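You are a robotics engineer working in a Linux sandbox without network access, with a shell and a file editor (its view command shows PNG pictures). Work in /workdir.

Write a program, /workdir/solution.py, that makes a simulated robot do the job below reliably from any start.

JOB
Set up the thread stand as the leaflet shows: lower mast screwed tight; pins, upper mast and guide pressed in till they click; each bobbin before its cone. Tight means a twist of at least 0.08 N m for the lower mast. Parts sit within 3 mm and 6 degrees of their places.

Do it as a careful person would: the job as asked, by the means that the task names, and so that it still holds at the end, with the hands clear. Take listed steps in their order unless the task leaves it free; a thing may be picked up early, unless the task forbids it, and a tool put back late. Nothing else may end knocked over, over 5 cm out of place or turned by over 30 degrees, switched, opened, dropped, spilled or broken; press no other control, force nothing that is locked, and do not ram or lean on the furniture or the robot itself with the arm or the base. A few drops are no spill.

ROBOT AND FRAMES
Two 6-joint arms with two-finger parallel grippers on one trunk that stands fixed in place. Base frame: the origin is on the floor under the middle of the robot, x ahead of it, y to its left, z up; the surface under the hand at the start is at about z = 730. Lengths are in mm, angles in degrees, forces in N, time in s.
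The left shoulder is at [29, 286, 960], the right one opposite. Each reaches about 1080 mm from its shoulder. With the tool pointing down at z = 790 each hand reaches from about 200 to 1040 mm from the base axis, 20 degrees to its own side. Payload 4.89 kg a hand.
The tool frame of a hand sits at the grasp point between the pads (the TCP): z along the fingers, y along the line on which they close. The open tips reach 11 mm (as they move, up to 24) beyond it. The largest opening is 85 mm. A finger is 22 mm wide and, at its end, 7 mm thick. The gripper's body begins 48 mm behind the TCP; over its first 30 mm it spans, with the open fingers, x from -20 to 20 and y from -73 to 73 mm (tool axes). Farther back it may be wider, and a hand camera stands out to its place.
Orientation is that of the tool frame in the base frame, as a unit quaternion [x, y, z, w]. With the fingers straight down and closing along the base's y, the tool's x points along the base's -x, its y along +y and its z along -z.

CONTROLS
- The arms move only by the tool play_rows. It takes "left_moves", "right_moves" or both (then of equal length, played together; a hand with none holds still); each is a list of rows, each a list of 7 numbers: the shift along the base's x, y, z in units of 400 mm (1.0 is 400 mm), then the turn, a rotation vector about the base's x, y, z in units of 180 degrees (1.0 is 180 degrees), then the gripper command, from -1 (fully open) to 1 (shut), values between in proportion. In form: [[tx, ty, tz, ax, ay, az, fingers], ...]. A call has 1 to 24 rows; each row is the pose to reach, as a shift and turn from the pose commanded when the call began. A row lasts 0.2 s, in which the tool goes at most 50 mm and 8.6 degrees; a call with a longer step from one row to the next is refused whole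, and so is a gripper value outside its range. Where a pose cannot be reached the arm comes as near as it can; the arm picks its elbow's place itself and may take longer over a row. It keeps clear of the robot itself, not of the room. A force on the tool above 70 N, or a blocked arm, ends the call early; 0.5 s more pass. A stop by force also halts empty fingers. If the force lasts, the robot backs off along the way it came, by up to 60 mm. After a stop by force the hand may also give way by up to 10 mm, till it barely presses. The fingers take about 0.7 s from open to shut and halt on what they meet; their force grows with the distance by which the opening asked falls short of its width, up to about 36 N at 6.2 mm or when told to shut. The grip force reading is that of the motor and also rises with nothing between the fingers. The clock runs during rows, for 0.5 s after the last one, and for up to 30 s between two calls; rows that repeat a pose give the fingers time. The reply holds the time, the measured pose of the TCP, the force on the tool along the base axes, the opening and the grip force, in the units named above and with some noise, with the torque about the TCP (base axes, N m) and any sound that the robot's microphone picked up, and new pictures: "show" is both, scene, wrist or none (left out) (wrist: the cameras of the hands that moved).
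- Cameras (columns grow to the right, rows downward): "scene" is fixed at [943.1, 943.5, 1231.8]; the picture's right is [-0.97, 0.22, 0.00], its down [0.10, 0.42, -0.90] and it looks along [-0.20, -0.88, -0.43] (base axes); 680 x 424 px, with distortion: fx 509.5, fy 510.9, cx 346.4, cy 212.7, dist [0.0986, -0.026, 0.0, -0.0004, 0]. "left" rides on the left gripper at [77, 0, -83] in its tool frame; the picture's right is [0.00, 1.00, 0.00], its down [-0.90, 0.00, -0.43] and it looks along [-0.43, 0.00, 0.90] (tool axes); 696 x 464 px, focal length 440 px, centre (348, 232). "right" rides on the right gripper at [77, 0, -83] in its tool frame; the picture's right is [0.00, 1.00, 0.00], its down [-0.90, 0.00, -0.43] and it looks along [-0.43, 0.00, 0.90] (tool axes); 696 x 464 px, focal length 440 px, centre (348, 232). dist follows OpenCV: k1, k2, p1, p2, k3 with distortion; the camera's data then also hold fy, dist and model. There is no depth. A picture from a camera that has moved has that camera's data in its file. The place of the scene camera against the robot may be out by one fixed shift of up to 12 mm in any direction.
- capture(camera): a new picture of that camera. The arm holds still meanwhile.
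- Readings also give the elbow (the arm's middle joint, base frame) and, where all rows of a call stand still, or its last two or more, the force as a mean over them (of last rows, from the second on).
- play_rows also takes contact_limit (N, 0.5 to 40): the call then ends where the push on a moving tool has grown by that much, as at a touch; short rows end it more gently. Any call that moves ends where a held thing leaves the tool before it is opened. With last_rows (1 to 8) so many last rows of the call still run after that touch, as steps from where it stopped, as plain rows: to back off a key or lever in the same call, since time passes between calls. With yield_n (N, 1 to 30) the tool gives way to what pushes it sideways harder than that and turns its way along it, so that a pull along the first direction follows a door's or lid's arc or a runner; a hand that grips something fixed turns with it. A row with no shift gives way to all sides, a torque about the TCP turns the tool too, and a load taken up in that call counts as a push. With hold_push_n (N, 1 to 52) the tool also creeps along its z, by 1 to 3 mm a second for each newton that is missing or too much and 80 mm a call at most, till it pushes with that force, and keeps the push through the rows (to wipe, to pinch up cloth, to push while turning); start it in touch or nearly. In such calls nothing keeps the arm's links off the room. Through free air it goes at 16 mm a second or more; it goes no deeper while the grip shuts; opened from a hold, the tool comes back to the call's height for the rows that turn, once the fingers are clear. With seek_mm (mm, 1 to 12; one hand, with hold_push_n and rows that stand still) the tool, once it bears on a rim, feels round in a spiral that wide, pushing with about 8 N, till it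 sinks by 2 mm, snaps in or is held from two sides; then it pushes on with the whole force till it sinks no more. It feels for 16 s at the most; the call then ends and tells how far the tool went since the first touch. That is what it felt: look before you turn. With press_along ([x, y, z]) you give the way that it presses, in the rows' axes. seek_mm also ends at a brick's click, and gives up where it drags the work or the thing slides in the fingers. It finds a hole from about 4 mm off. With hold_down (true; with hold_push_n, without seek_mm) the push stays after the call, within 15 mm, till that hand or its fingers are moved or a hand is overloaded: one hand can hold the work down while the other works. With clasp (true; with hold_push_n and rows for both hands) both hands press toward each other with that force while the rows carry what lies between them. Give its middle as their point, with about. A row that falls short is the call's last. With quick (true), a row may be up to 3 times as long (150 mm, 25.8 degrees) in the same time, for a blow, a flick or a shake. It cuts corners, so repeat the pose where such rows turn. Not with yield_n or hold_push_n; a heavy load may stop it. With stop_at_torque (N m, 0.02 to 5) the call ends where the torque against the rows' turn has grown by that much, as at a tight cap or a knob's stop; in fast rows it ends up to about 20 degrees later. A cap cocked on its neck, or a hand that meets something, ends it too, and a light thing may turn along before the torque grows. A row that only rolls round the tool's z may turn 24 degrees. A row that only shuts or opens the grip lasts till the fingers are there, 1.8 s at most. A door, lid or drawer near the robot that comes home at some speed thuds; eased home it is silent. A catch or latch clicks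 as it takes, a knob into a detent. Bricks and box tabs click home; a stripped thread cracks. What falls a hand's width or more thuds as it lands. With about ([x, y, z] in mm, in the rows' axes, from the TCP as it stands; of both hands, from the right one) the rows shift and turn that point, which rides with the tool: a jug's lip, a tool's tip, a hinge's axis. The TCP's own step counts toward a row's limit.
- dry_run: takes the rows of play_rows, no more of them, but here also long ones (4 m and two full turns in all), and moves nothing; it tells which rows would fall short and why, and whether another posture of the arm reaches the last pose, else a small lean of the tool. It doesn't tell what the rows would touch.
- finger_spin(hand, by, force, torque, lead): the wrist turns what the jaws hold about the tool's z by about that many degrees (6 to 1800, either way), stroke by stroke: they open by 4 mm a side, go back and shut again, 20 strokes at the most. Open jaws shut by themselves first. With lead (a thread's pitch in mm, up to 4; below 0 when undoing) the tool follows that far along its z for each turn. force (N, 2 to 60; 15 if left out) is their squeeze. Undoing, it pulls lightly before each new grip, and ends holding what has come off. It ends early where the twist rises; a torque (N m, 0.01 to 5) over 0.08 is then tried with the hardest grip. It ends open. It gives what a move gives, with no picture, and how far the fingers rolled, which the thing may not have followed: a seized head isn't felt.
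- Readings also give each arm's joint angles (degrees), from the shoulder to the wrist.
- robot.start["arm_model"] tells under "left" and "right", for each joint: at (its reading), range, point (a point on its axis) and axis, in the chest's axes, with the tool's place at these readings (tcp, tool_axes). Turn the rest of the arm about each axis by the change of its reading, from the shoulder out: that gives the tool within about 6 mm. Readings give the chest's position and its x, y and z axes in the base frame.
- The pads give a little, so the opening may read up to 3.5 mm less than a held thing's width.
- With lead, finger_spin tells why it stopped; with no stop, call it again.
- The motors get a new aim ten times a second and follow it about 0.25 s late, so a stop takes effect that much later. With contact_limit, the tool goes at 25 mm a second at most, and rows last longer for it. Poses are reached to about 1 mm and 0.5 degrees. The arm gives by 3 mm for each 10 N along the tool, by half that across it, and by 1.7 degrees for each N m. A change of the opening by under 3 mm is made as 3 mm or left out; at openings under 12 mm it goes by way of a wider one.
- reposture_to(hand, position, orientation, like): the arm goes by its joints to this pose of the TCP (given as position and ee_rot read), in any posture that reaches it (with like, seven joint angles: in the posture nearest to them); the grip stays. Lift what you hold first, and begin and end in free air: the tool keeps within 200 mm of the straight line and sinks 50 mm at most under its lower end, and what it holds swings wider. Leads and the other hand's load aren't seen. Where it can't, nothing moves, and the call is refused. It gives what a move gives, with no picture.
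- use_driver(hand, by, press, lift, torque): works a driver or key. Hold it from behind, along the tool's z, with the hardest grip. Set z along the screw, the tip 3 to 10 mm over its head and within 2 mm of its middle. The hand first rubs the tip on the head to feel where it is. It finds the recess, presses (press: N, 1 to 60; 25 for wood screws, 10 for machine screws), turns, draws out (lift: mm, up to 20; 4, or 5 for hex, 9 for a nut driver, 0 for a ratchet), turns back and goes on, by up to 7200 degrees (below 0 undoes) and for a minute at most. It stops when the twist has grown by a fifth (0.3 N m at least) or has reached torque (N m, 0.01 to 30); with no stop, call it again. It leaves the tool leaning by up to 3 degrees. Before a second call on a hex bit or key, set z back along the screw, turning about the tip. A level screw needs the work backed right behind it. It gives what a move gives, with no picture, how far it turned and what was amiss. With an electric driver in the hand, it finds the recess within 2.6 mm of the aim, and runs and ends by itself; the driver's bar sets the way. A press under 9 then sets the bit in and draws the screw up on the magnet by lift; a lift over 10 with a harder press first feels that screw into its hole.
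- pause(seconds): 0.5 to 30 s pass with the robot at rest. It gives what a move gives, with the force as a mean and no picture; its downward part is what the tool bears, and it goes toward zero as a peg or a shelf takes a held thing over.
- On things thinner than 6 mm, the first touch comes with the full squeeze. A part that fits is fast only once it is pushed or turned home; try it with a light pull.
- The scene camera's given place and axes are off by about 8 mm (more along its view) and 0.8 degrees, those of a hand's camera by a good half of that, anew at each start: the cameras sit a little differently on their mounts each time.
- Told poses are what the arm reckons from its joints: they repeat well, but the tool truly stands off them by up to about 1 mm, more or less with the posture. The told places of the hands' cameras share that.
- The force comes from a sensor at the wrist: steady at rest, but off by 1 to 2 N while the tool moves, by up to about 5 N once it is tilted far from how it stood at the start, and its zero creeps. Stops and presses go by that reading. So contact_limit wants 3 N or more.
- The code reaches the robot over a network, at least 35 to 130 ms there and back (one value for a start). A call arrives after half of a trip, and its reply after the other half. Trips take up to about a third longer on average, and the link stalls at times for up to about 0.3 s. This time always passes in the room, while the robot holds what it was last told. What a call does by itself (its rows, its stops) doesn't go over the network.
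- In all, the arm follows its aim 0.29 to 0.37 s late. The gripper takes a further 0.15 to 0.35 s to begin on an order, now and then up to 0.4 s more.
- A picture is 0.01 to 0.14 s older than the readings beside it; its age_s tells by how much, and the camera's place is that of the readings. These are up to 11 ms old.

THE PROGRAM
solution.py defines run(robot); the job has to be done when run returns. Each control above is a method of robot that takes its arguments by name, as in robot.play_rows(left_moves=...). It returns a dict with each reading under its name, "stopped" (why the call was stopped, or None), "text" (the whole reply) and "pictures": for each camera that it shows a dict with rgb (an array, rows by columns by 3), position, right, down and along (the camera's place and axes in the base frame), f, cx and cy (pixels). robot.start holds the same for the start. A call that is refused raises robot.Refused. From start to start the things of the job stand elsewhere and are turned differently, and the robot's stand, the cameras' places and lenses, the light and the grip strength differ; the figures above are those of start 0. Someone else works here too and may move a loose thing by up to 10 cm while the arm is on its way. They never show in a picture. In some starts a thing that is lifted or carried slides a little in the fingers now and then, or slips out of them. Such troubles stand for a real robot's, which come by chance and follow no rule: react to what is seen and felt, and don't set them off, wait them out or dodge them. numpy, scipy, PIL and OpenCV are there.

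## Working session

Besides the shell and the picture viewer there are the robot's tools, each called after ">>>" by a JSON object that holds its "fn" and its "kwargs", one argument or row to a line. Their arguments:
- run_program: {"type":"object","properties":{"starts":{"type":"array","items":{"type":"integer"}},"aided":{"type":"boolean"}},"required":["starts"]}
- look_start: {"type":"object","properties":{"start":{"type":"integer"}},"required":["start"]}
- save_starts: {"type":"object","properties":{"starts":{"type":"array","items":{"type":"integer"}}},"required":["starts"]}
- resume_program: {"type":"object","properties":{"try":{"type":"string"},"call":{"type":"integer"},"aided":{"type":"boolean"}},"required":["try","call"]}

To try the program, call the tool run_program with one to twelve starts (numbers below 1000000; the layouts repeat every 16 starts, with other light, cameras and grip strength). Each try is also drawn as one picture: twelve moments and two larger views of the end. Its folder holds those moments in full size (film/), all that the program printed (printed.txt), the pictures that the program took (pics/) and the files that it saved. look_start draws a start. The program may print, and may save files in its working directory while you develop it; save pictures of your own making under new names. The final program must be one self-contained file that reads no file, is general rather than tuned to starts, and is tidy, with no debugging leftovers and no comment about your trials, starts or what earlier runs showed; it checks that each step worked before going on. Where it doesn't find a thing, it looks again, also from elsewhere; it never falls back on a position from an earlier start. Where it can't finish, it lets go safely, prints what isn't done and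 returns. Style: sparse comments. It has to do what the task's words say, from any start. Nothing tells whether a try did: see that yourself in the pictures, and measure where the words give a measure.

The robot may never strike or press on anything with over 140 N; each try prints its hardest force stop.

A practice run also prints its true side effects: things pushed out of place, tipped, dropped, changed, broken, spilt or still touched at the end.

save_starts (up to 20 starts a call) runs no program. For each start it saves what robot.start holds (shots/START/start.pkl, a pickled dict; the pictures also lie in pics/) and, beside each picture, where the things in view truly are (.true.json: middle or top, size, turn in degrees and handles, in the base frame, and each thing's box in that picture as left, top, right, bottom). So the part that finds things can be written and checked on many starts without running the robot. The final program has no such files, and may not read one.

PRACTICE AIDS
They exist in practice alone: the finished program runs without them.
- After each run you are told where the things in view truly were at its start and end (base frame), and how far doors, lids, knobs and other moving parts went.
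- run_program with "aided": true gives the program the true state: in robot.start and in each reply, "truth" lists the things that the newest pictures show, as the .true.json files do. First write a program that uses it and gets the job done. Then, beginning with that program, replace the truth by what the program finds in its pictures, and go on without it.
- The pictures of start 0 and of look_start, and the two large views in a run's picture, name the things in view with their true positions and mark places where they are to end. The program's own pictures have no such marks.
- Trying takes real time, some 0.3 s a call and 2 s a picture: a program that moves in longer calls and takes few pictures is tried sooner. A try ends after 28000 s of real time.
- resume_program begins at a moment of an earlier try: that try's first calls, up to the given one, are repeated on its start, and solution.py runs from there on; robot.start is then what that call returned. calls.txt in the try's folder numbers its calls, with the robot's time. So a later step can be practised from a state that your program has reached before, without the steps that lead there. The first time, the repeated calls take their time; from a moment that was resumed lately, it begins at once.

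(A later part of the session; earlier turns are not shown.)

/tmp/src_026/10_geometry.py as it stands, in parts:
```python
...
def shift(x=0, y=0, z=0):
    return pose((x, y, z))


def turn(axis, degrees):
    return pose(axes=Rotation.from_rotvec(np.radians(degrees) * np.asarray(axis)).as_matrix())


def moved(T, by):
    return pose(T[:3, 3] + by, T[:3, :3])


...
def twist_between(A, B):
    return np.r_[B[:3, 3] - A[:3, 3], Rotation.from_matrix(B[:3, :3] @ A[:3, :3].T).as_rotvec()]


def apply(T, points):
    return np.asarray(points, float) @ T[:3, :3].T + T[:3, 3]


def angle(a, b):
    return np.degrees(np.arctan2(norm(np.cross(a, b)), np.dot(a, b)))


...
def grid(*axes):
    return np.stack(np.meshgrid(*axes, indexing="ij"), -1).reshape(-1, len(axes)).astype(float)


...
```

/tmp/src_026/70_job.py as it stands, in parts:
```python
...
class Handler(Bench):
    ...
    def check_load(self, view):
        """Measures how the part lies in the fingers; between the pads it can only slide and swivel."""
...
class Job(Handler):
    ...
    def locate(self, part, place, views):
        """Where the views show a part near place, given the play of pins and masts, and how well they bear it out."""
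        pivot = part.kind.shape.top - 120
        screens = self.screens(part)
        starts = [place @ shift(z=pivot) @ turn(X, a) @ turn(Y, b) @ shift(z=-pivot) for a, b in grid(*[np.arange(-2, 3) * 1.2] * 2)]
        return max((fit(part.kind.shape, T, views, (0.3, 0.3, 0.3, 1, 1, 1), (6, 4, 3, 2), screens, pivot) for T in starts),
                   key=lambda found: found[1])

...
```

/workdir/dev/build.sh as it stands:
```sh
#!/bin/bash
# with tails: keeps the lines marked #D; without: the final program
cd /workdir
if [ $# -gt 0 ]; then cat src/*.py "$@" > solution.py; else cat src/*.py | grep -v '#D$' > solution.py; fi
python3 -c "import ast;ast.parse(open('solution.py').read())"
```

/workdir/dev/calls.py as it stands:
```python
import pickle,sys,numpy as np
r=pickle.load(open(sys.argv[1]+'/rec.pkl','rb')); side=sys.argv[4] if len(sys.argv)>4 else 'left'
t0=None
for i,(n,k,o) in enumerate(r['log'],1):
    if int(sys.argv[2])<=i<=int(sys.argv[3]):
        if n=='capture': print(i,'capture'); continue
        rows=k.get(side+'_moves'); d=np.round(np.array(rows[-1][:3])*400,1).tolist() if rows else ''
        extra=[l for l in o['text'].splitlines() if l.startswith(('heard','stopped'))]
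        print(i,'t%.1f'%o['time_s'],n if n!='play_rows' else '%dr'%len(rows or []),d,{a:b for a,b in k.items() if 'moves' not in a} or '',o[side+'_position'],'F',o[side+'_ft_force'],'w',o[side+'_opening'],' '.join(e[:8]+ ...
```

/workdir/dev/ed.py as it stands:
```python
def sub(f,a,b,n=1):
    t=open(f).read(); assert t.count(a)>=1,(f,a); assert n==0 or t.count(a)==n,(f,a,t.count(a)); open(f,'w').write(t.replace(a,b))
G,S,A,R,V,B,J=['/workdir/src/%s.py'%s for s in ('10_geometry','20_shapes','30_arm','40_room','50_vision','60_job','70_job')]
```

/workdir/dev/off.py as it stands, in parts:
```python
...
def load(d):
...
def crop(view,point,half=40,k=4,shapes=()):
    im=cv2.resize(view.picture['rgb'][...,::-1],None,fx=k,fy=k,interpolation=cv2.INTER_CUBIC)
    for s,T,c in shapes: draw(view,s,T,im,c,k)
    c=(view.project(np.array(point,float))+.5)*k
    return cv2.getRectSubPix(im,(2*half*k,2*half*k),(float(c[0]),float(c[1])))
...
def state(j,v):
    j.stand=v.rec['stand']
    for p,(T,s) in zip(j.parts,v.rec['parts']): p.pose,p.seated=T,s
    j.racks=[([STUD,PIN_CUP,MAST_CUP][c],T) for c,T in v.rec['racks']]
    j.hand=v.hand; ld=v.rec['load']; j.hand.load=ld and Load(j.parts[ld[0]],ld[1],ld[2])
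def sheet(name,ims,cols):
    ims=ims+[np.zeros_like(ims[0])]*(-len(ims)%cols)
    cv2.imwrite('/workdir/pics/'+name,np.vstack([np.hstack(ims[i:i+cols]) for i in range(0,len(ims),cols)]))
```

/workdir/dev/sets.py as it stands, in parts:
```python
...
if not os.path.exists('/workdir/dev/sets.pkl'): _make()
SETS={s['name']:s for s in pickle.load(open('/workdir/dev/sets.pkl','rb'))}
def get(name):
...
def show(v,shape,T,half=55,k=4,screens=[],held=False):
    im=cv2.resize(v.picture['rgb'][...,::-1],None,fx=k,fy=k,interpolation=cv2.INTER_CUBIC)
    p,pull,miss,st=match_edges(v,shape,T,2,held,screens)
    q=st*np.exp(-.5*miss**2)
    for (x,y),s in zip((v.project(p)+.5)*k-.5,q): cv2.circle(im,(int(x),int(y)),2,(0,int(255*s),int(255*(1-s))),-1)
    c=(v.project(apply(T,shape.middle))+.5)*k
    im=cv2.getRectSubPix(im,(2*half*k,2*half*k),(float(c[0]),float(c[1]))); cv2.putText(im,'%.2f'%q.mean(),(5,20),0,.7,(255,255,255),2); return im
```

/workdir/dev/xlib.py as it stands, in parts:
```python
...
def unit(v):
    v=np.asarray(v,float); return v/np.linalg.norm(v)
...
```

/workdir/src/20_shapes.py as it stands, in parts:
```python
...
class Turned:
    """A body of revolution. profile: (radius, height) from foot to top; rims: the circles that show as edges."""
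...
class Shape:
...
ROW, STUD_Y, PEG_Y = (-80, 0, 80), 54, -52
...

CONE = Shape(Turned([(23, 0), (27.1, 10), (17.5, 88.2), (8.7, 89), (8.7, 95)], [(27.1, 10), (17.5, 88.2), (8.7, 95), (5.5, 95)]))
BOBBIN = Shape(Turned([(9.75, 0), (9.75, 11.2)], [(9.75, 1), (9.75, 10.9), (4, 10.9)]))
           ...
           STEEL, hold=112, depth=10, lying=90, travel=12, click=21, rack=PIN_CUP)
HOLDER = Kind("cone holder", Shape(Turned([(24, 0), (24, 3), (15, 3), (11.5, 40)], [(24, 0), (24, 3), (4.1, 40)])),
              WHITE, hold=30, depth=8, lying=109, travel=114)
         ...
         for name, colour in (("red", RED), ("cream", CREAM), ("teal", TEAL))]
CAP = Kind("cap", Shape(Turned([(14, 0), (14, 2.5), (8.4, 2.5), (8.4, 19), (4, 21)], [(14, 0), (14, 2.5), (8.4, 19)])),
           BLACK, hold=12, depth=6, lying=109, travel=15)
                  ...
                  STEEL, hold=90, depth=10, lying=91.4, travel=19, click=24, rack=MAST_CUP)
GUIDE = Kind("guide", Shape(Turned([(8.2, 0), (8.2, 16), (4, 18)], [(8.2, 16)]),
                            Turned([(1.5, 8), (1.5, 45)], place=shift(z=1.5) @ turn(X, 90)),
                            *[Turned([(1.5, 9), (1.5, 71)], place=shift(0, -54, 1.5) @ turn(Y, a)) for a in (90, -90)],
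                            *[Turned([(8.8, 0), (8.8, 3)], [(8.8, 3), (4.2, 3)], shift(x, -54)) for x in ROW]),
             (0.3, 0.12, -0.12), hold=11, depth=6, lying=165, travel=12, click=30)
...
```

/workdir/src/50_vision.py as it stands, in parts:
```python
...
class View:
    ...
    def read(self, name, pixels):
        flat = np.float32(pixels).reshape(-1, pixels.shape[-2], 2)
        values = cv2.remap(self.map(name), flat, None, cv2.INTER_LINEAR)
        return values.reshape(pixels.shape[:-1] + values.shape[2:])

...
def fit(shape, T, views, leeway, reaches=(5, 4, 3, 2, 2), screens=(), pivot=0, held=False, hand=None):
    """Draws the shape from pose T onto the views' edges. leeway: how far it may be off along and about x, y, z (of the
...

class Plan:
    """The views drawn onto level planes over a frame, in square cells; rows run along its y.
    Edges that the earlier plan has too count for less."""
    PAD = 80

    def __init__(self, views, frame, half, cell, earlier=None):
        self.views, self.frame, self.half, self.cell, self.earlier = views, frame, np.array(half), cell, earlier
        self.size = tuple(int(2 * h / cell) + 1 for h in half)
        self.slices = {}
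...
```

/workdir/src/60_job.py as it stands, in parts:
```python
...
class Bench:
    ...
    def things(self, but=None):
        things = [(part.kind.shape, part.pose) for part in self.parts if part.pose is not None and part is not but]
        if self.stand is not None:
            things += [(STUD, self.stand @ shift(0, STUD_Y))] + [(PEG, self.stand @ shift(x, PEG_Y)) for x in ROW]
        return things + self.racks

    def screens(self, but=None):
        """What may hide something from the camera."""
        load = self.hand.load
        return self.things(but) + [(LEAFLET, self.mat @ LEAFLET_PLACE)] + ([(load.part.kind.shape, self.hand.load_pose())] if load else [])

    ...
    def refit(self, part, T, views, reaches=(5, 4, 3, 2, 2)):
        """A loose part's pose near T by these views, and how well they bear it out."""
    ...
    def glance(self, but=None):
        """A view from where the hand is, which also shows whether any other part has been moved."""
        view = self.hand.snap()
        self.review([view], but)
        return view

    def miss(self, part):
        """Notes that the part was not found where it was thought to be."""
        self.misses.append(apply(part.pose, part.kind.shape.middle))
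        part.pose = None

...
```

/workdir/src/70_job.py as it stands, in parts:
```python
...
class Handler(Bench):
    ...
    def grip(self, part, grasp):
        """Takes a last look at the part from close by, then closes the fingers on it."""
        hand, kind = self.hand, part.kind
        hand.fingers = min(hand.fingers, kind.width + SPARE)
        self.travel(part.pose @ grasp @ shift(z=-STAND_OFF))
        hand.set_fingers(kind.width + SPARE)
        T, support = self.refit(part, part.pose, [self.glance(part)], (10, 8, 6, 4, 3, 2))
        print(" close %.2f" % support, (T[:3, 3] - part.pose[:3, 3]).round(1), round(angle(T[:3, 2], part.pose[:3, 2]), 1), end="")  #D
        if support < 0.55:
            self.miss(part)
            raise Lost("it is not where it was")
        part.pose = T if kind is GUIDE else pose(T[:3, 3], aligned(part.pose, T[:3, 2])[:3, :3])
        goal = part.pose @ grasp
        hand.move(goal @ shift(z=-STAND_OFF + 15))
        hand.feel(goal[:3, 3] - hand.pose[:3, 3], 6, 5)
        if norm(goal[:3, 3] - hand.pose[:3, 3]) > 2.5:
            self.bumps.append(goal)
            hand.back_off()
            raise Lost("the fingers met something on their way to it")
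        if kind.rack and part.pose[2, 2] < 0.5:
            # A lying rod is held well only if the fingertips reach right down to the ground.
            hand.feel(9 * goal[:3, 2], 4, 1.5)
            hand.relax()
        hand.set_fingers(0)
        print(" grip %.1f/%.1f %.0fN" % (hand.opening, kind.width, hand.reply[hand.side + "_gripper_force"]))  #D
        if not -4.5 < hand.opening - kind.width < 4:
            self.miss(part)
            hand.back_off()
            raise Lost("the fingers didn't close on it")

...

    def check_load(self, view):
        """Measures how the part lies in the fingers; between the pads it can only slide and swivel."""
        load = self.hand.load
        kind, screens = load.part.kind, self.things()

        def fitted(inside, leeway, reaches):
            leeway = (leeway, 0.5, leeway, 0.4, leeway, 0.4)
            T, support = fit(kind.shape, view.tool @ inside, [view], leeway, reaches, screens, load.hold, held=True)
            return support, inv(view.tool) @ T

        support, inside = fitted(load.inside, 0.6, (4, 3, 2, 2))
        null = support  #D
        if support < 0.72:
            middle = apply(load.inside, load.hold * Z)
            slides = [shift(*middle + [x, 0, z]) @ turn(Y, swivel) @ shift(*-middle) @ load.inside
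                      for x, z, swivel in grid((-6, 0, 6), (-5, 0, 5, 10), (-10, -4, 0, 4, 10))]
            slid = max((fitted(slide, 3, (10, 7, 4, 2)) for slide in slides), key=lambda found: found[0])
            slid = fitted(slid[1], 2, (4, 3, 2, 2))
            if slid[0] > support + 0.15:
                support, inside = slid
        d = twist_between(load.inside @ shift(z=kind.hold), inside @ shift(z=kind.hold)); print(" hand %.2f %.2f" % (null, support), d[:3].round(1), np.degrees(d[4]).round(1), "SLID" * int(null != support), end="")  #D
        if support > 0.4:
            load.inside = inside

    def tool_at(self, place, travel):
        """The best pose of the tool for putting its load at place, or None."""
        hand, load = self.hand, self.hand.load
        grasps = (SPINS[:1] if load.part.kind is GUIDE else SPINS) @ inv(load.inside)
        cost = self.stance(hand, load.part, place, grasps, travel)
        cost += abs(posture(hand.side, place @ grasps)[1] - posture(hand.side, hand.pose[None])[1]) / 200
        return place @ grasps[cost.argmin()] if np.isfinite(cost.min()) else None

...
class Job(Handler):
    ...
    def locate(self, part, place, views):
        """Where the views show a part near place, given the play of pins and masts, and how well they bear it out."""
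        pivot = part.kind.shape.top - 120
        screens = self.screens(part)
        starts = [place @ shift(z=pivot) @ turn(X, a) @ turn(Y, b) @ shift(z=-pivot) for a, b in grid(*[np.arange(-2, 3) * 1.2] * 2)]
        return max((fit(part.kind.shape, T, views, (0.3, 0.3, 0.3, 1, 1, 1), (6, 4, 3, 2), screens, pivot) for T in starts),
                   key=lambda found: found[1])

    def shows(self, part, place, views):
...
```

```bash
cd /workdir && python3 dev/calls.py runs/026_start72 244 277 | cut -c1-200; cat > /tmp/a.py <<'E'
exec(open('/workdir/dev/sets.py').read())
j,V,r=load('runs/026_start72'); ims=[]
for i in (57,58,59,60,62,64):
    v=V[i]; state(j,v); T=v.tool@j.hand.load.inside
    ims.append(crop(v,apply(T,10*Z),half=75,k=4,shapes=[(CAP.shape,T,(0,0,255))]))
sheet('a.png',ims,3)
E
python3 /tmp/a.py
```

```text
244 capture
245 t623.2 2r [0.0, 0.4, -14.9]  [679.5, 161.9, 823.4] F [0.3, -0.9, 0.7] w 33.3 
246 t626.8 14r [-0.2, 0.3, -55.7] {'contact_limit': 6} [679.5, 162.1, 767.4] F [0.1, -0.9, 1.3] w 33.3 
247 t628.2 1r [0.0, 0.0, 0.0]  [679.5, 162.1, 767.4] F [0.1, -0.9, 1.3] w 16.5 
248 t630.6 8r [0.0, 0.0, 30.0] {'contact_limit': 9} [679.8, 162.2, 796.7] F [0.4, -0.5, 0.1] w 16.5 
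249 capture
250 t636.5 17r [122.5, -73.1, 110.1]  [802.2, 89.0, 907.2] F [0.3, -1.3, 0.5] w 16.5 
251 capture
252 t639.7 4r [-23.2, 24.4, 25.6]  [778.7, 113.8, 932.8] F [0.4, -0.7, -0.5] w 16.5 
253 capture
254 t641.8 3r [-0.4, -0.1, -28.8]  [778.5, 113.6, 903.9] F [0.3, -0.6, 0.3] w 16.5 
255 t644.4 9r [-0.2, 0.0, -14.0] {'contact_limit': 6} [778.2, 113.4, 890.6] F [0.8, -1.0, 1.2] w 16.5 
256 t646.1 10r [0.0, 0.0, -11.1] {'contact_limit': 4} [778.4, 113.6, 888.5] F [0.6, -0.6, 0.8] w 16.5 stopped ..as far along as the tool got
257 t648.1 6r [0.0, 0.0, 19.5] {'contact_limit': 12} [778.1, 113.4, 908.5] F [0.2, -1.0, 0.6] w 16.5 
258 t650.2 3r [0.2, -0.1, 25.0]  [778.1, 113.7, 933.5] F [-0.5, -1.3, -0.1] w 16.5 
259 capture
260 t652.1 3r [-0.2, -0.4, -29.7]  [778.3, 113.3, 903.4] F [0.0, -1.1, -0.2] w 16.5 
261 t654.7 9r [-0.4, -0.0, -14.0] {'contact_limit': 6} [777.9, 113.3, 889.6] F [0.6, -0.7, 0.9] w 16.5 
262 t656.3 10r [0.0, 0.0, -11.1] {'contact_limit': 4} [778.0, 113.3, 888.6] F [-0.1, -0.2, 0.5] w 16.5 stopped ..as far along as the tool got
263 t658.3 6r [0.0, 0.0, 19.2] {'contact_limit': 12} [777.9, 113.4, 908.3] F [0.6, -1.0, 0.0] w 16.5 
264 t660.6 3r [0.6, -0.3, 25.0]  [778.1, 112.2, 933.1] F [-0.1, -0.4, -0.2] w 16.5 
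265 capture
266 t662.7 3r [-0.6, 1.2, -29.2]  [777.7, 114.2, 903.3] F [-0.3, -1.1, -0.3] w 16.5 
267 t665.3 9r [-0.2, -0.8, -14.0] {'contact_limit': 6} [777.9, 113.0, 889.9] F [0.8, -1.3, -0.1] w 16.5 
268 t666.9 10r [0.0, 0.0, -11.1] {'contact_limit': 4} [778.1, 113.0, 888.7] F [0.8, -1.1, -0.3] w 16.5 stopped ..as far along as the tool got
269 t668.9 6r [0.0, 0.0, 19.2] {'contact_limit': 12} [777.5, 113.0, 908.0] F [0.8, -1.5, -0.4] w 16.5 
270 t674.8 18r [29.5, 127.0, -129.5]  [807.4, 240.5, 778.8] F [0.8, -1.6, -0.4] w 16.5 
271 capture
272 t677.2 3r [-19.6, -0.4, -4.7]  [787.4, 239.3, 774.2] F [0.6, -1.4, 0.1] w 16.5 
273 t679.1 9r [0.0, 0.0, -10.0] {'contact_limit': 4} [787.6, 239.4, 769.4] F [0.6, -1.9, 0.7] w 16.5 stopped ..as far along as the tool got
274 t680.8 1r [0.0, 0.0, 0.0]  [787.6, 239.4, 769.5] F [0.7, -1.6, 0.2] w 32.3 
275 t683.2 8r [-9.5, 9.4, 68.7]  [777.7, 249.0, 838.2] F [0.0, -1.0, 0.0] w 32.3 
276 t687.9 13r [13.8, -12.4, 0.6]  [791.4, 236.3, 838.7] F [0.5, -0.7, 1.0] w 32.3 
277 capture
```

View /workdir/pics/a.png

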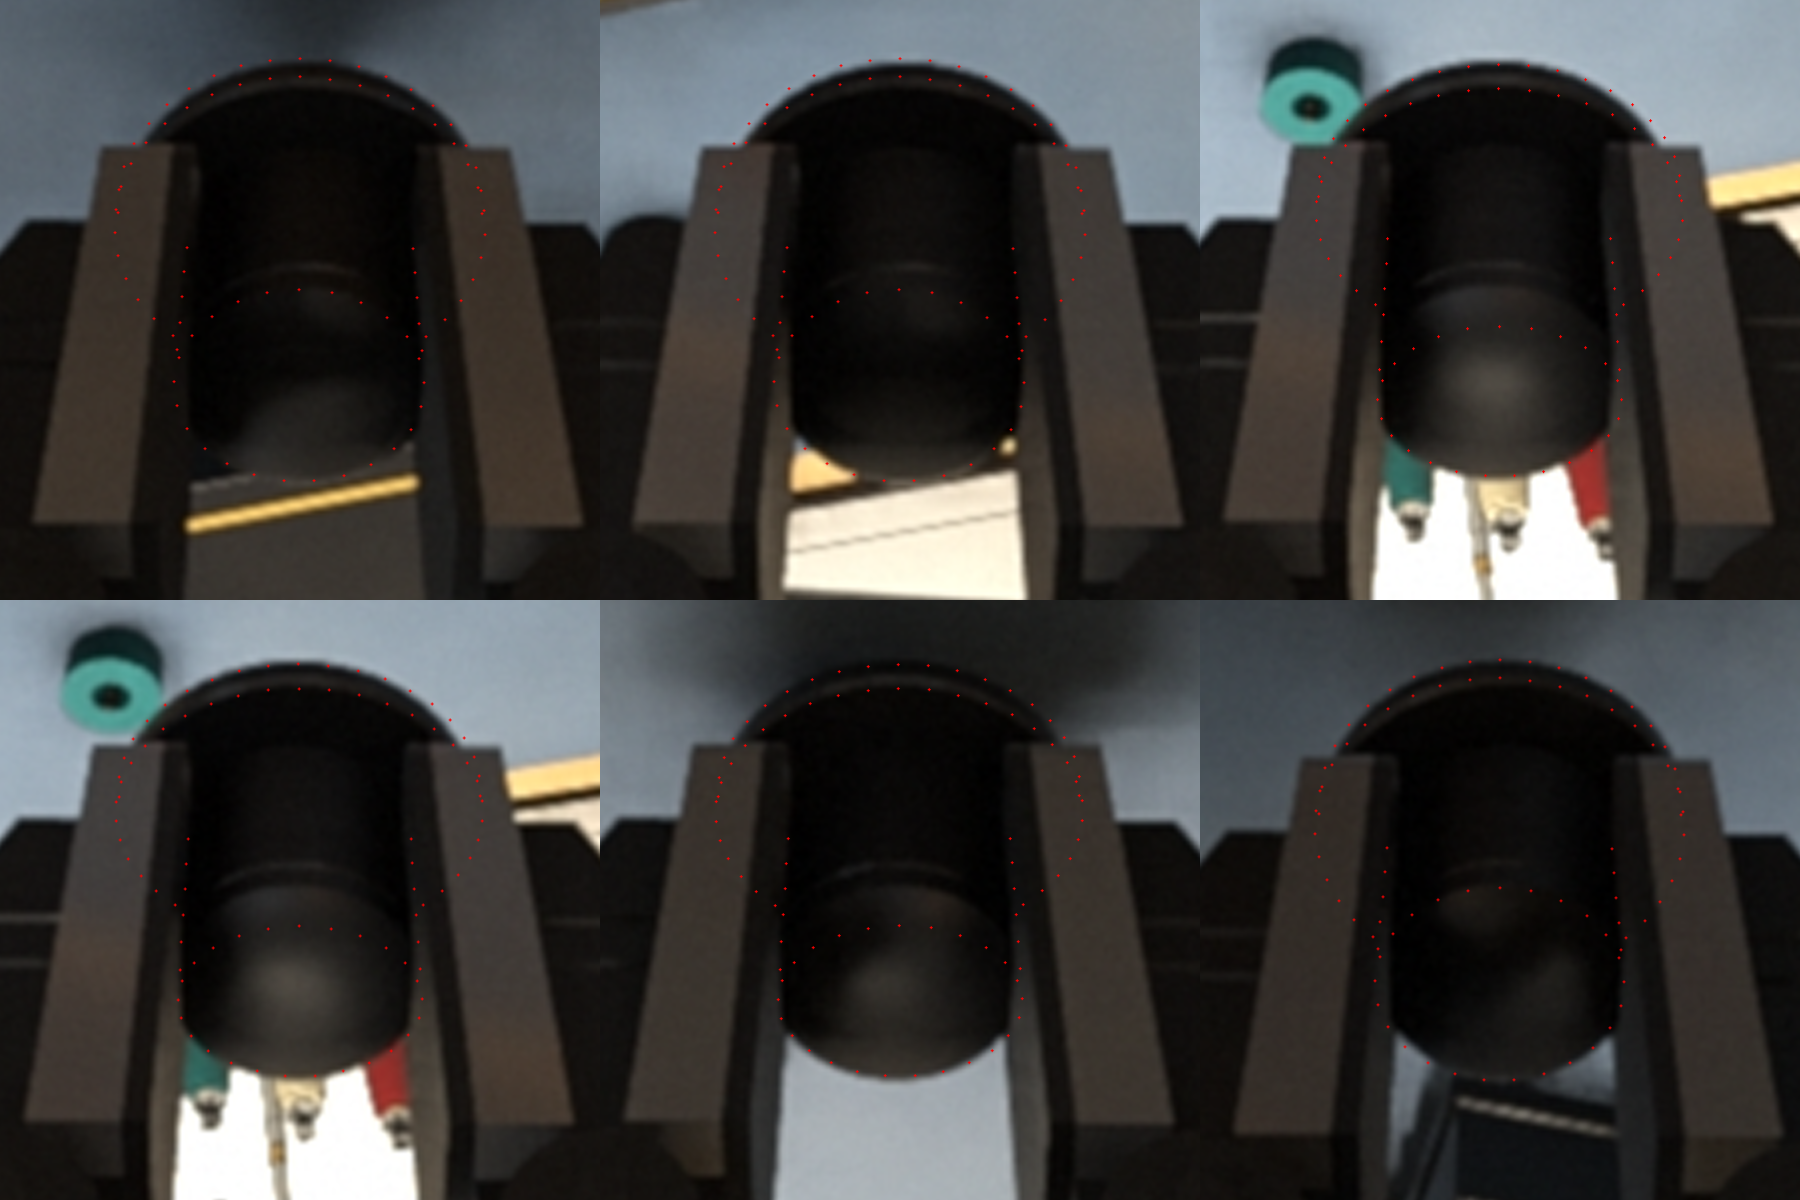

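```bash
cd /workdir && grep -oE "\[v[0-9]+ c[0-9]+\] hand [0-9.]+ [0-9.]+ \[[^]]*\] -?[0-9.]+ SLID" runs/0{1[5-9],2}*/printed.txt | cut -c1-150; python3 - <<'E'
import re,glob,collections
import numpy as np
D=collections.defaultdict(list)
for f in sorted(glob.glob('/workdir/runs/02[16]*/printed.txt')):
    t=open(f).read()
    for m in re.finditer(r'plan ([a-z ]+?) (left|right) cost.*?hand ([\d.]+) ([\d.]+) \[([^]]*)\] (-?[\d.]+)',t,re.S):
        D[m[1].split()[-1]].append([float(m[3])]+[float(x) for x in m[5].split()]+[float(m[6])])
for k,v in D.items():
    v=np.array(v); print(k,len(v),np.percentile(v[:,0],[0,10,50,90]).round(2),v[:,1:].mean(0).round(2),v[:,1:].std(0).round(2))
E
```

```text
runs/015_start1/printed.txt:[v32 c140] hand 0.62 0.78 [ 1.1  0.1 -0.8] -1.7 SLID
runs/015_start1/printed.txt:[v40 c201] hand 0.56 0.89 [ 0.7 -0.2  2.3] -1.5 SLID
runs/016_start13/printed.txt:[v25 c95] hand 0.68 0.87 [-6.1  0.1  6.9] 2.9 SLID
runs/016_start13/printed.txt:[v30 c133] hand 0.56 0.77 [ 1.3  0.6 -3.8] -1.9 SLID
runs/016_start13/printed.txt:[v74 c352] hand 0.56 0.72 [ 0.7  0.2 -0.9] -0.4 SLID
runs/021_start29/printed.txt:[v33 c121] hand 0.26 0.44 [ 6.6  0.5 13.7] 3.3 SLID
runs/021_start29/printed.txt:[v34 c123] hand 0.56 0.90 [ 2.9 -0.2  2.3] -4.1 SLID
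runs/021_start29/printed.txt:[v66 c242] hand 0.61 0.79 [-1.8  0.1  2. ] 0.3 SLID
runs/026_start72/printed.txt:[v58 c251] hand 0.55 0.71 [-2.   0.7  1.7] 10.9 SLID
runs/026_start74/printed.txt:[v45 c167] hand 0.37 0.76 [ 1.9 -0.2  4.8] -0.3 SLID
mast 15 [0.72 0.76 0.81 0.85] [-0.05 -0.01 -0.02  0.  ] [0.11 0.23 0.15 0.13]
pin 24 [0.68 0.78 0.83 0.87] [-0.08 -0.08 -0.04 -0.04] [0.2  0.23 0.2  0.27]
holder 24 [0.26 0.69 0.8  0.86] [-0.01 -0.07  0.58 -0.01] [1.4  0.23 2.75 0.71]
cone 25 [0.37 0.61 0.69 0.73] [-0.32 -0.07  0.52  0.04] [0.57 0.21 1.01 0.26]
cap 25 [0.55 0.69 0.76 0.83] [-0.26  0.04  0.14  0.29] [0.41 0.31 0.39 2.17]
bobbin 24 [0.79 0.8  0.86 0.9 ] [-0.07 -0.05 -0.2  -0.18] [0.2  0.24 0.2  0.1 ]
guide 7 [0.55 0.57 0.63 0.69] [ 0.31  0.04 -0.2   0.16] [0.17 0.25 0.34 0.24]
```

```bash
cd /workdir && cat > dev/cases.py <<'E'
"""close / held / seat views of each kind from whole runs"""
exec(open('/workdir/dev/sets.py').read().replace("SETS={s['name']:s for s in pickle.load(open('/workdir/dev/sets.pkl','rb'))}","SETS={}"))
def cases(idx,runs=('026_start69','026_start72','026_start66','026_start64','026_start74','021_start29','021_start31')):
    out=[]
    for d in runs:
        j,V,r=load('runs/'+d)
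        for n in idx:
            gv=[v for v in V if v.rec['load'] and v.rec['load'][0]==n]
            if not gv: continue
            p=j.parts[n]; v=V[V.index(gv[0])-1]; state(j,v)
            if p.pose is not None:
                T,s=j.refit(p,p.pose,[v],(10,8,6,4,3,2))
                if s>.55 and T[2,2]>.995: out.append(('close',v,T,j.screens(p),False))
            v=gv[-1]; state(j,v); out.append(('held',v,v.tool@j.hand.load.inside,j.things(),True))
            v=V[V.index(v)+1]; state(j,v)
            if p.pose is not None:
                T,s=j.locate(p,p.pose,[v])
                if s>.55: out.append(('seat',v,T,j.screens(p),False))
        for v in V: v.rec={k:x for k,x in v.rec.items() if k!='picture'}
    return out
def tune(C,mk,p,steps,hold,its=2):
    def score(p):
        S=mk(p); o={}
        for n,v,T,sc,held in C: o.setdefault(n,[]).append(fit(S,T,[v],(1,1,.2,.1,.1,1) if n=='close' else (.6,.5,.6,.4,.6,.4) if held else (1,1,.3,.7,.7,1),(3,2,2),sc,hold,held=held)[1])
        return round(float(np.mean([np.mean(x) for x in o.values()])),3),{k:(round(float(np.mean(x)),2),round(float(np.min(x)),2)) for k,x in o.items()}
    p=np.array(p,float); best=score(p); print(p,best,flush=True)
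    for it in range(its):
        for i,st in enumerate(steps):
            for sg in (1,-1) if st else ():
                while True:
                    q=p.copy(); q[i]+=sg*st; s=score(q) if q[i]>=0 else (0,)
                    if s[0]>best[0]+.001: p,best=q,s
                    else: break
        print(p,best,flush=True)
    return p
E
cat > /tmp/a.py <<'E'
exec(open('/workdir/dev/cases.py').read())
ims=[]
C=cases([7,8,10,4],('026_start69','026_start72'))
for (n,v,T,sc,held),sh in zip(C,([CONE]*6+[CAP.shape]*3+[HOLDER.shape]*3)*2):
    h={'held':130,'close':75,'seat':75}[n] if sh is CONE else {'held':80,'close':45,'seat':45}[n]
    ims.append(cv2.resize(show(v,sh,T,half=h,k=3,screens=sc,held=held),(330,330),interpolation=cv2.INTER_AREA))
print(len(C)); sheet('a.png',ims,6)
E
python3 /tmp/a.py
```

```text
23
```

View /workdir/pics/a.png

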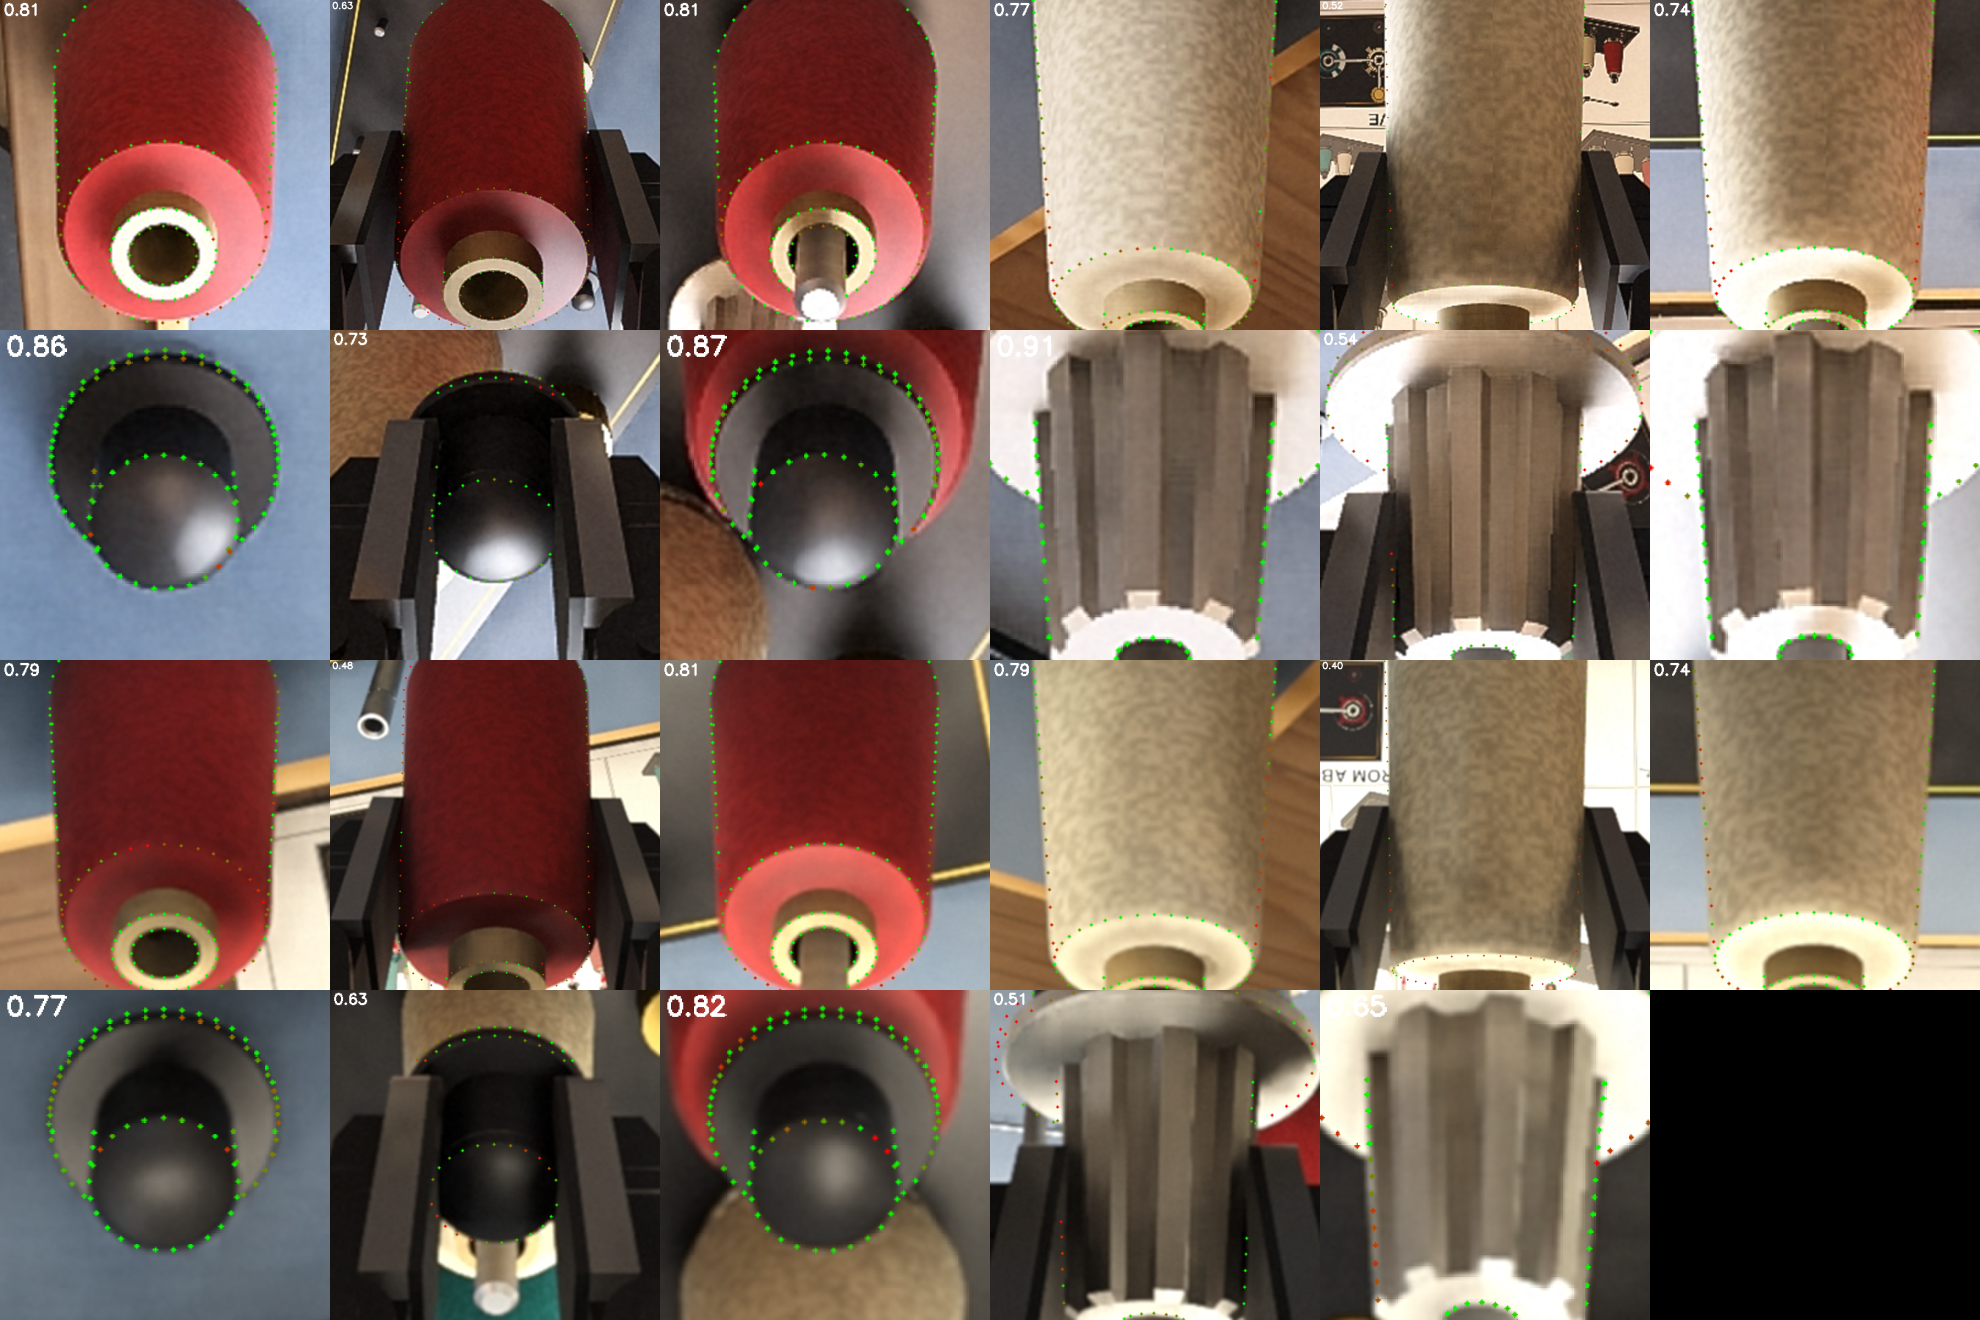

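```bash
cd /workdir && cat > /tmp/a.py <<'E'
exec(open('/workdir/dev/cases.py').read())
C=cases([7,8,9])
def mk(p):
    r0,z0,r1,z1,r2,z2,rt,zt,rh=p
    return Shape(Turned([(23,0),(r0,z0),(r1,z1),(r2,z2),(rt,z2+.8),(rt,zt)],[(r0,z0),(r2,z2),(rt,zt),(rh,zt)]))
tune(C,mk,[27.1,10,18.3,85,17.3,88.2,8.7,95,5.5],[.2,1,.2,1,.2,.3,.1,.3,.1],70)
E
cat > /tmp/b.py <<'E'
exec(open('/workdir/dev/cases.py').read())
C=cases([10,11,12])
def mk(p):
    rf,zf,rk,zk,rd,zd=p
    return Shape(Turned([(rf,0),(rf,zf),(rk,zf),(rk,zk),(rd,zd),(4,21)],[(rf,0),(rf,zf),(rd,zd)]))
tune(C,mk,[14,2.5,8.4,17,8.3,19],[.1,.2,.1,0,.1,.3],12)
C=cases([4,5,6])
def mk(p):
    rf,zf,r0,r1,zt,rh=p
    return Shape(Turned([(rf,0),(rf,zf),(r0,zf),(r1,zt)],[(rf,0),(rf,zf),(rh,zt)]))
tune(C,mk,[24,3,15,11.5,40,4.1],[.2,.3,.2,.2,.3,.1],30)
E
python3 /tmp/a.py > /tmp/a.txt 2>&1 & timeout 570 python3 /tmp/b.py; wait; cat /tmp/a.txt
```

```text
[14.   2.5  8.4 17.   8.3 19. ] (0.801, {'close': (0.83, 0.76), 'held': (0.73, 0.57), 'seat': (0.84, 0.79)})
[13.9  2.3  8.3 17.   8.5 18.7] (0.83, {'close': (0.85, 0.81), 'held': (0.79, 0.68), 'seat': (0.85, 0.81)})
[13.9  2.3  8.3 17.   8.5 18.7] (0.83, {'close': (0.85, 0.81), 'held': (0.79, 0.68), 'seat': (0.85, 0.81)})
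[24.   3.  15.  11.5 40.   4.1] (0.819, {'close': (0.86, 0.77), 'held': (0.8, 0.66), 'seat': (0.8, 0.66)})
[24.2  3.  15.  11.5 39.7  4.1] (0.847, {'close': (0.88, 0.79), 'held': (0.83, 0.6), 'seat': (0.83, 0.69)})
[24.2  3.  15.  11.5 39.7  4.1] (0.847, {'close': (0.88, 0.79), 'held': (0.83, 0.6), 'seat': (0.83, 0.69)})
[27.1 10.  18.3 85.  17.3 88.2  8.7 95.   5.5] (0.816, {'close': (0.86, 0.79), 'held': (0.75, 0.33), 'seat': (0.84, 0.7)})
[27.1 11.  18.5 85.  17.1 87.9  8.6 95.   5.7] (0.856, {'close': (0.87, 0.79), 'held': (0.83, 0.34), 'seat': (0.86, 0.71)})
[27.1 10.  18.5 86.  17.1 87.9  8.6 95.   5.7] (0.866, {'close': (0.88, 0.8), 'held': (0.85, 0.33), 'seat': (0.87, 0.71)})
```

```bash
cd /workdir && cat > /tmp/e.py <<'E'
exec(open('/workdir/dev/ed.py').read())
sub(S,"CONE = Shape(Turned([(23, 0), (27.1, 10), (17.5, 88.2), (8.7, 89), (8.7, 95)], [(27.1, 10), (17.5, 88.2), (8.7, 95), (5.5, 95)]))",
"CONE = Shape(Turned([(23, 0), (27.1, 10), (18.5, 86), (17.1, 87.9), (8.6, 88.7), (8.6, 95)], [(27.1, 10), (17.1, 87.9), (8.6, 95), (5.7, 95)]))")
sub(S,"[(24, 0), (24, 3), (15, 3), (11.5, 40)], [(24, 0), (24, 3), (4.1, 40)]","[(24.2, 0), (24.2, 3), (15, 3), (11.5, 39.7)], [(24.2, 0), (24.2, 3), (4.1, 39.7)]")
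sub(S,"[(14, 0), (14, 2.5), (8.4, 2.5), (8.4, 19), (4, 21)], [(14, 0), (14, 2.5), (8.4, 19)]","[(13.9, 0), (13.9, 2.3), (8.4, 2.3), (8.4, 18.7), (4, 21)], [(13.9, 0), (13.9, 2.3), (8.4, 18.7)]")
sub(S,'''Turned([(8.2, 0), (8.2, 16), (4, 18)], [(8.2, 16)]),
                            Turned([(1.5, 8), (1.5, 45)], place=shift(z=1.5) @ turn(X, 90)),
                            *[Turned([(1.5, 9), (1.5, 71)], place=shift(0, -54, 1.5) @ turn(Y, a)) for a in (90, -90)],
                            *[Turned([(8.8, 0), (8.8, 3)], [(8.8, 3), (4.2, 3)], shift(x, -54)) for x in ROW]),''','''Turned([(8, 0), (8, 16), (4, 18)], [(8, 16)]),
                            Turned([(2, 8), (2, 45)], place=shift(z=2) @ turn(X, 90)),
                            *[Turned([(2, 9), (2, 71)], place=shift(0, -54, 2) @ turn(Y, a)) for a in (90, -90)],
                            *[Turned([(8.6, 0), (8.6, 3.4)], [(8.6, 3.4), (4.2, 3.4)], shift(x, -54)) for x in ROW]),''')
t=open(J).read()
a=t.index("    def check_load"); b=t.index("    def tool_at")
t=t[:a]+'''    def check_load(self, view):
        """Measures how the part lies in the fingers. Between the pads it may sink and, less likely, swivel."""
        load = self.hand.load
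        kind, screens = load.part.kind, self.things()
        middle, down = apply(load.inside, load.hold * Z), unit(-view.tool[2, :3] * [1, 0, 1])

        def fitted(inside, leeway, reaches):
            T, support = fit(kind.shape, view.tool @ inside, [view], (leeway, 0.5, leeway, 0.4, leeway, 0.4), reaches, screens, load.hold, True)
            inside = inv(view.tool) @ T
            aside = np.cross(apply(inside, load.hold * Z) - middle, down)[1]
            return support - 0.015 * (angle(inside[:3, 2], load.inside[:3, 2]) + abs(aside)), inside

        support, inside = fitted(load.inside, 0.6, (4, 3, 2, 2))
        null = support  #D
        if support < 0.8:
            slides = [shift(*middle + sunk * down) @ turn(Y, swivel) @ shift(*-middle) @ load.inside
                      for sunk, swivel in grid(range(-3, 22, 3), (-10, -5, -2, 0, 2, 5, 10))]
            slid = max((fitted(slide, 2, (8, 6, 4, 2)) for slide in slides), key=lambda found: found[0])
            slid = fitted(slid[1], 1.5, (4, 3, 2, 2))
            if slid[0] > support + 0.1:
                support, inside = slid
        d = twist_between(load.inside @ shift(z=kind.hold), inside @ shift(z=kind.hold)); print(" hand %.2f %.2f" % (null, support), d[:3].round(1), np.degrees(d[4]).round(1), "SLID" * int(null != support), end="")  #D
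        if support > 0.35:
            load.inside = inside

'''+t[b:]
open(J,'w').write(t)
sub(J,'''        starts = [place @ shift(z=pivot) @ turn(X, a) @ turn(Y, b) @ shift(z=-pivot) for a, b in grid(*[np.arange(-2, 3) * 1.2] * 2)]
''','''        leans, turns = np.arange(-2, 3) * 1.2, (-3, 0, 3) if part.kind is GUIDE else (0,)
        starts = [place @ shift(z=pivot) @ turn(X, a) @ turn(Y, b) @ turn(Z, c) @ shift(z=-pivot) for a, b, c in grid(leans, leans, turns)]
''')
E
python3 /tmp/e.py; cat > /tmp/a.py <<'E'
exec(open('/workdir/dev/cases.py').read())
runs=['015_start1','016_start13','021_start20','021_start29','021_start31','026_start64','026_start66','026_start69','026_start72','026_start74'][int(sys.argv[1])::2]
for d in runs:
    j,V,r=load('runs/'+d); print(d); t=time.time(); prev=None
    for i,v in enumerate(V):
        ld=v.rec['load']
        if ld and prev and prev[0]==ld[0]:
            state(j,v); print('  v%d'%i,j.hand.load.part.kind.name,end=''); j.check_load(v); print()
        prev=ld
    print('  %.0f s'%(time.time()-t))
E
python3 /tmp/a.py 0 > /tmp/a.txt 2>&1 & timeout 570 python3 /tmp/a.py 1 > /tmp/b.txt 2>&1; wait; cat /tmp/a.txt /tmp/b.txt | awk '/SLID/ || /start/ || / s$/ {print; next} {for(i=1;i<=NF;i++) if($i=="hand" && $(i+1)<0.68) print}'
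```

```text
015_start1
  v32 cone holder hand 0.64 0.64 [0.4 0.1 0.1] -1.1 
  2 s
021_start20
  2 s
021_start31
  v46 cone holder hand 0.67 0.67 [-0.1  0.3 -0.1] -0.4 
  4 s
026_start66
  4 s
026_start72
  v58 cap hand 0.53 0.64 [-1.2  0.5  1.1] -0.5 SLID
  v62 cap hand 0.66 0.66 [ 0.1 -0.  -0.1] -0.0 
  12 s
016_start13
  1 s
021_start29
  v33 cone holder hand 0.21 0.91 [ 9.2  0.3 16.2] -0.0 SLID
  v34 cone holder hand 0.53 0.85 [ 2.6 -0.2  2.5] -3.4 SLID
  4 s
026_start64
  4 s
026_start69
  4 s
026_start74
  v45 red cone hand 0.33 0.87 [ 2.2 -0.2  4.3] -0.6 SLID
  6 s
```

```bash
cd /workdir && sed -i "s/runs=\[.*/runs=[['015_start1','017_start49'],['016_start13','018_start54','018_start56']][int(sys.argv[1])]/; s/if ld and prev and prev\[0\]==ld\[0\]:/if ld:/" /tmp/a.py; python3 /tmp/a.py 0 > /tmp/a.txt 2>&1 & timeout 570 python3 /tmp/a.py 1 > /tmp/b.txt 2>&1; wait; cat /tmp/a.txt /tmp/b.txt | awk '/SLID/ || /start/ || / s$/ {print; next} {for(i=1;i<=NF;i++) if($i=="hand" && $(i+1)<0.68) print}'; (python3 dev/mock.py 4 9 > /tmp/m.txt 2>&1 &); python3 dev/mock.py 13 1 | tail -3 | cut -c1-300; sleep 20; tail -3 /tmp/m.txt | cut -c1-300
```

```text
015_start1
  v32 cone holder hand 0.64 0.64 [0.4 0.1 0.1] -1.1 
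  v40 cone holder hand 0.33 0.81 [ 0.2 -0.3  3. ] -1.6 SLID
  7 s
017_start49
  1 s
016_start13
  v25 pin hand 0.62 0.83 [-1.2 -0.  -0.6] -0.5 SLID
  v30 pin hand 0.65 0.78 [ 0.3  1.1 -2.7] -1.3 SLID
  v53 teal cone hand 0.56 0.72 [-0.   0.4 -1.2] -3.3 SLID
  v56 cap hand 0.55 0.83 [-0.1  0.6 -1.8] -0.1 SLID
  7 s
018_start54
  0 s
018_start56
  0 s
13 t569 cpu68 l10 l30 l30 l40 l30 l-30 l30 l0 r-75!12.0 r10 r0 r40 r10 r0 r0 r10 l10!5.4 l10 l10 l10 []
1 t522 cpu66 l0 l0 l0 l0 l30 l20!6.3 l30 l0 l10 l0 l0 l0 l40!4.5 l10 l10 l0 l0 l0 []
4 t517 cpu71 l0 l0 l0 l0 l30 l-75!5.1 l30 l0 l0 l0 l0 l0 l-30 l10 l10 l0 l0 l10 []
9 t491 cpu47 l0 l30 l30 l50 l30 l30 l30 l0 l0 l10 l0 l0 l0 l20 l20 l10 l10 l10 []
```

```bash
cd /workdir && cat > /tmp/e.py <<'E'
exec(open('/workdir/dev/ed.py').read())
sub(V,'''class Plan:''','''def best_of(fits):
    return max(fits, key=lambda found: found[1])


class Plan:''')
sub(J,'''        T, support = self.refit(part, part.pose, [self.glance(part)], (10, 8, 6, 4, 3, 2))
''','''        view = self.glance(part)
        for nudges in ([0], [-6, 0, 6]):
            T, support = best_of(self.refit(part, moved(part.pose, by), [view], (10, 8, 6, 4, 3, 2)) for by in grid(nudges, nudges, [0]))
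            if support > 0.7:
                break
''')
sub(J,"        if support < 0.55:\n            self.miss(part)","        if support < 0.57:\n            self.miss(part)")
sub(J,'''            return support - 0.015 * (angle(inside[:3, 2], load.inside[:3, 2]) + abs(aside)), inside

        support, inside = fitted(''','''            return inside, support - 0.015 * (angle(inside[:3, 2], load.inside[:3, 2]) + abs(aside))

        inside, support = fitted(''')
sub(J,'''            slid = max((fitted(slide, 2, (8, 6, 4, 2)) for slide in slides), key=lambda found: found[0])
            slid = fitted(slid[1], 1.5, (4, 3, 2, 2))
            if slid[0] > support + 0.1:
                support, inside = slid
''','''            slid = fitted(best_of(fitted(slide, 2, (8, 6, 4, 2)) for slide in slides)[0], 1.5, (4, 3, 2, 2))
            if slid[1] > support + 0.1:
                inside, support = slid
''')
sub(J,'''        return max((fit(part.kind.shape, T, views, (0.3, 0.3, 0.3, 1, 1, 1), (6, 4, 3, 2), screens, pivot) for T in starts),
                   key=lambda found: found[1])
''','''        return best_of(fit(part.kind.shape, T, views, (0.3, 0.3, 0.3, 1, 1, 1), (6, 4, 3, 2), screens, pivot) for T in starts)
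''')
E
python3 /tmp/e.py; python3 dev/mock.py 0 | tail -1 | cut -c1-200; dev/build.sh dev/rec.py
```

```text
0 t499 cpu53 l0 l20 l30 l40 l30 l30 l30 l0 l0 l10 l0 l0 l0 l20 l20 l20 l0 l0 []
```

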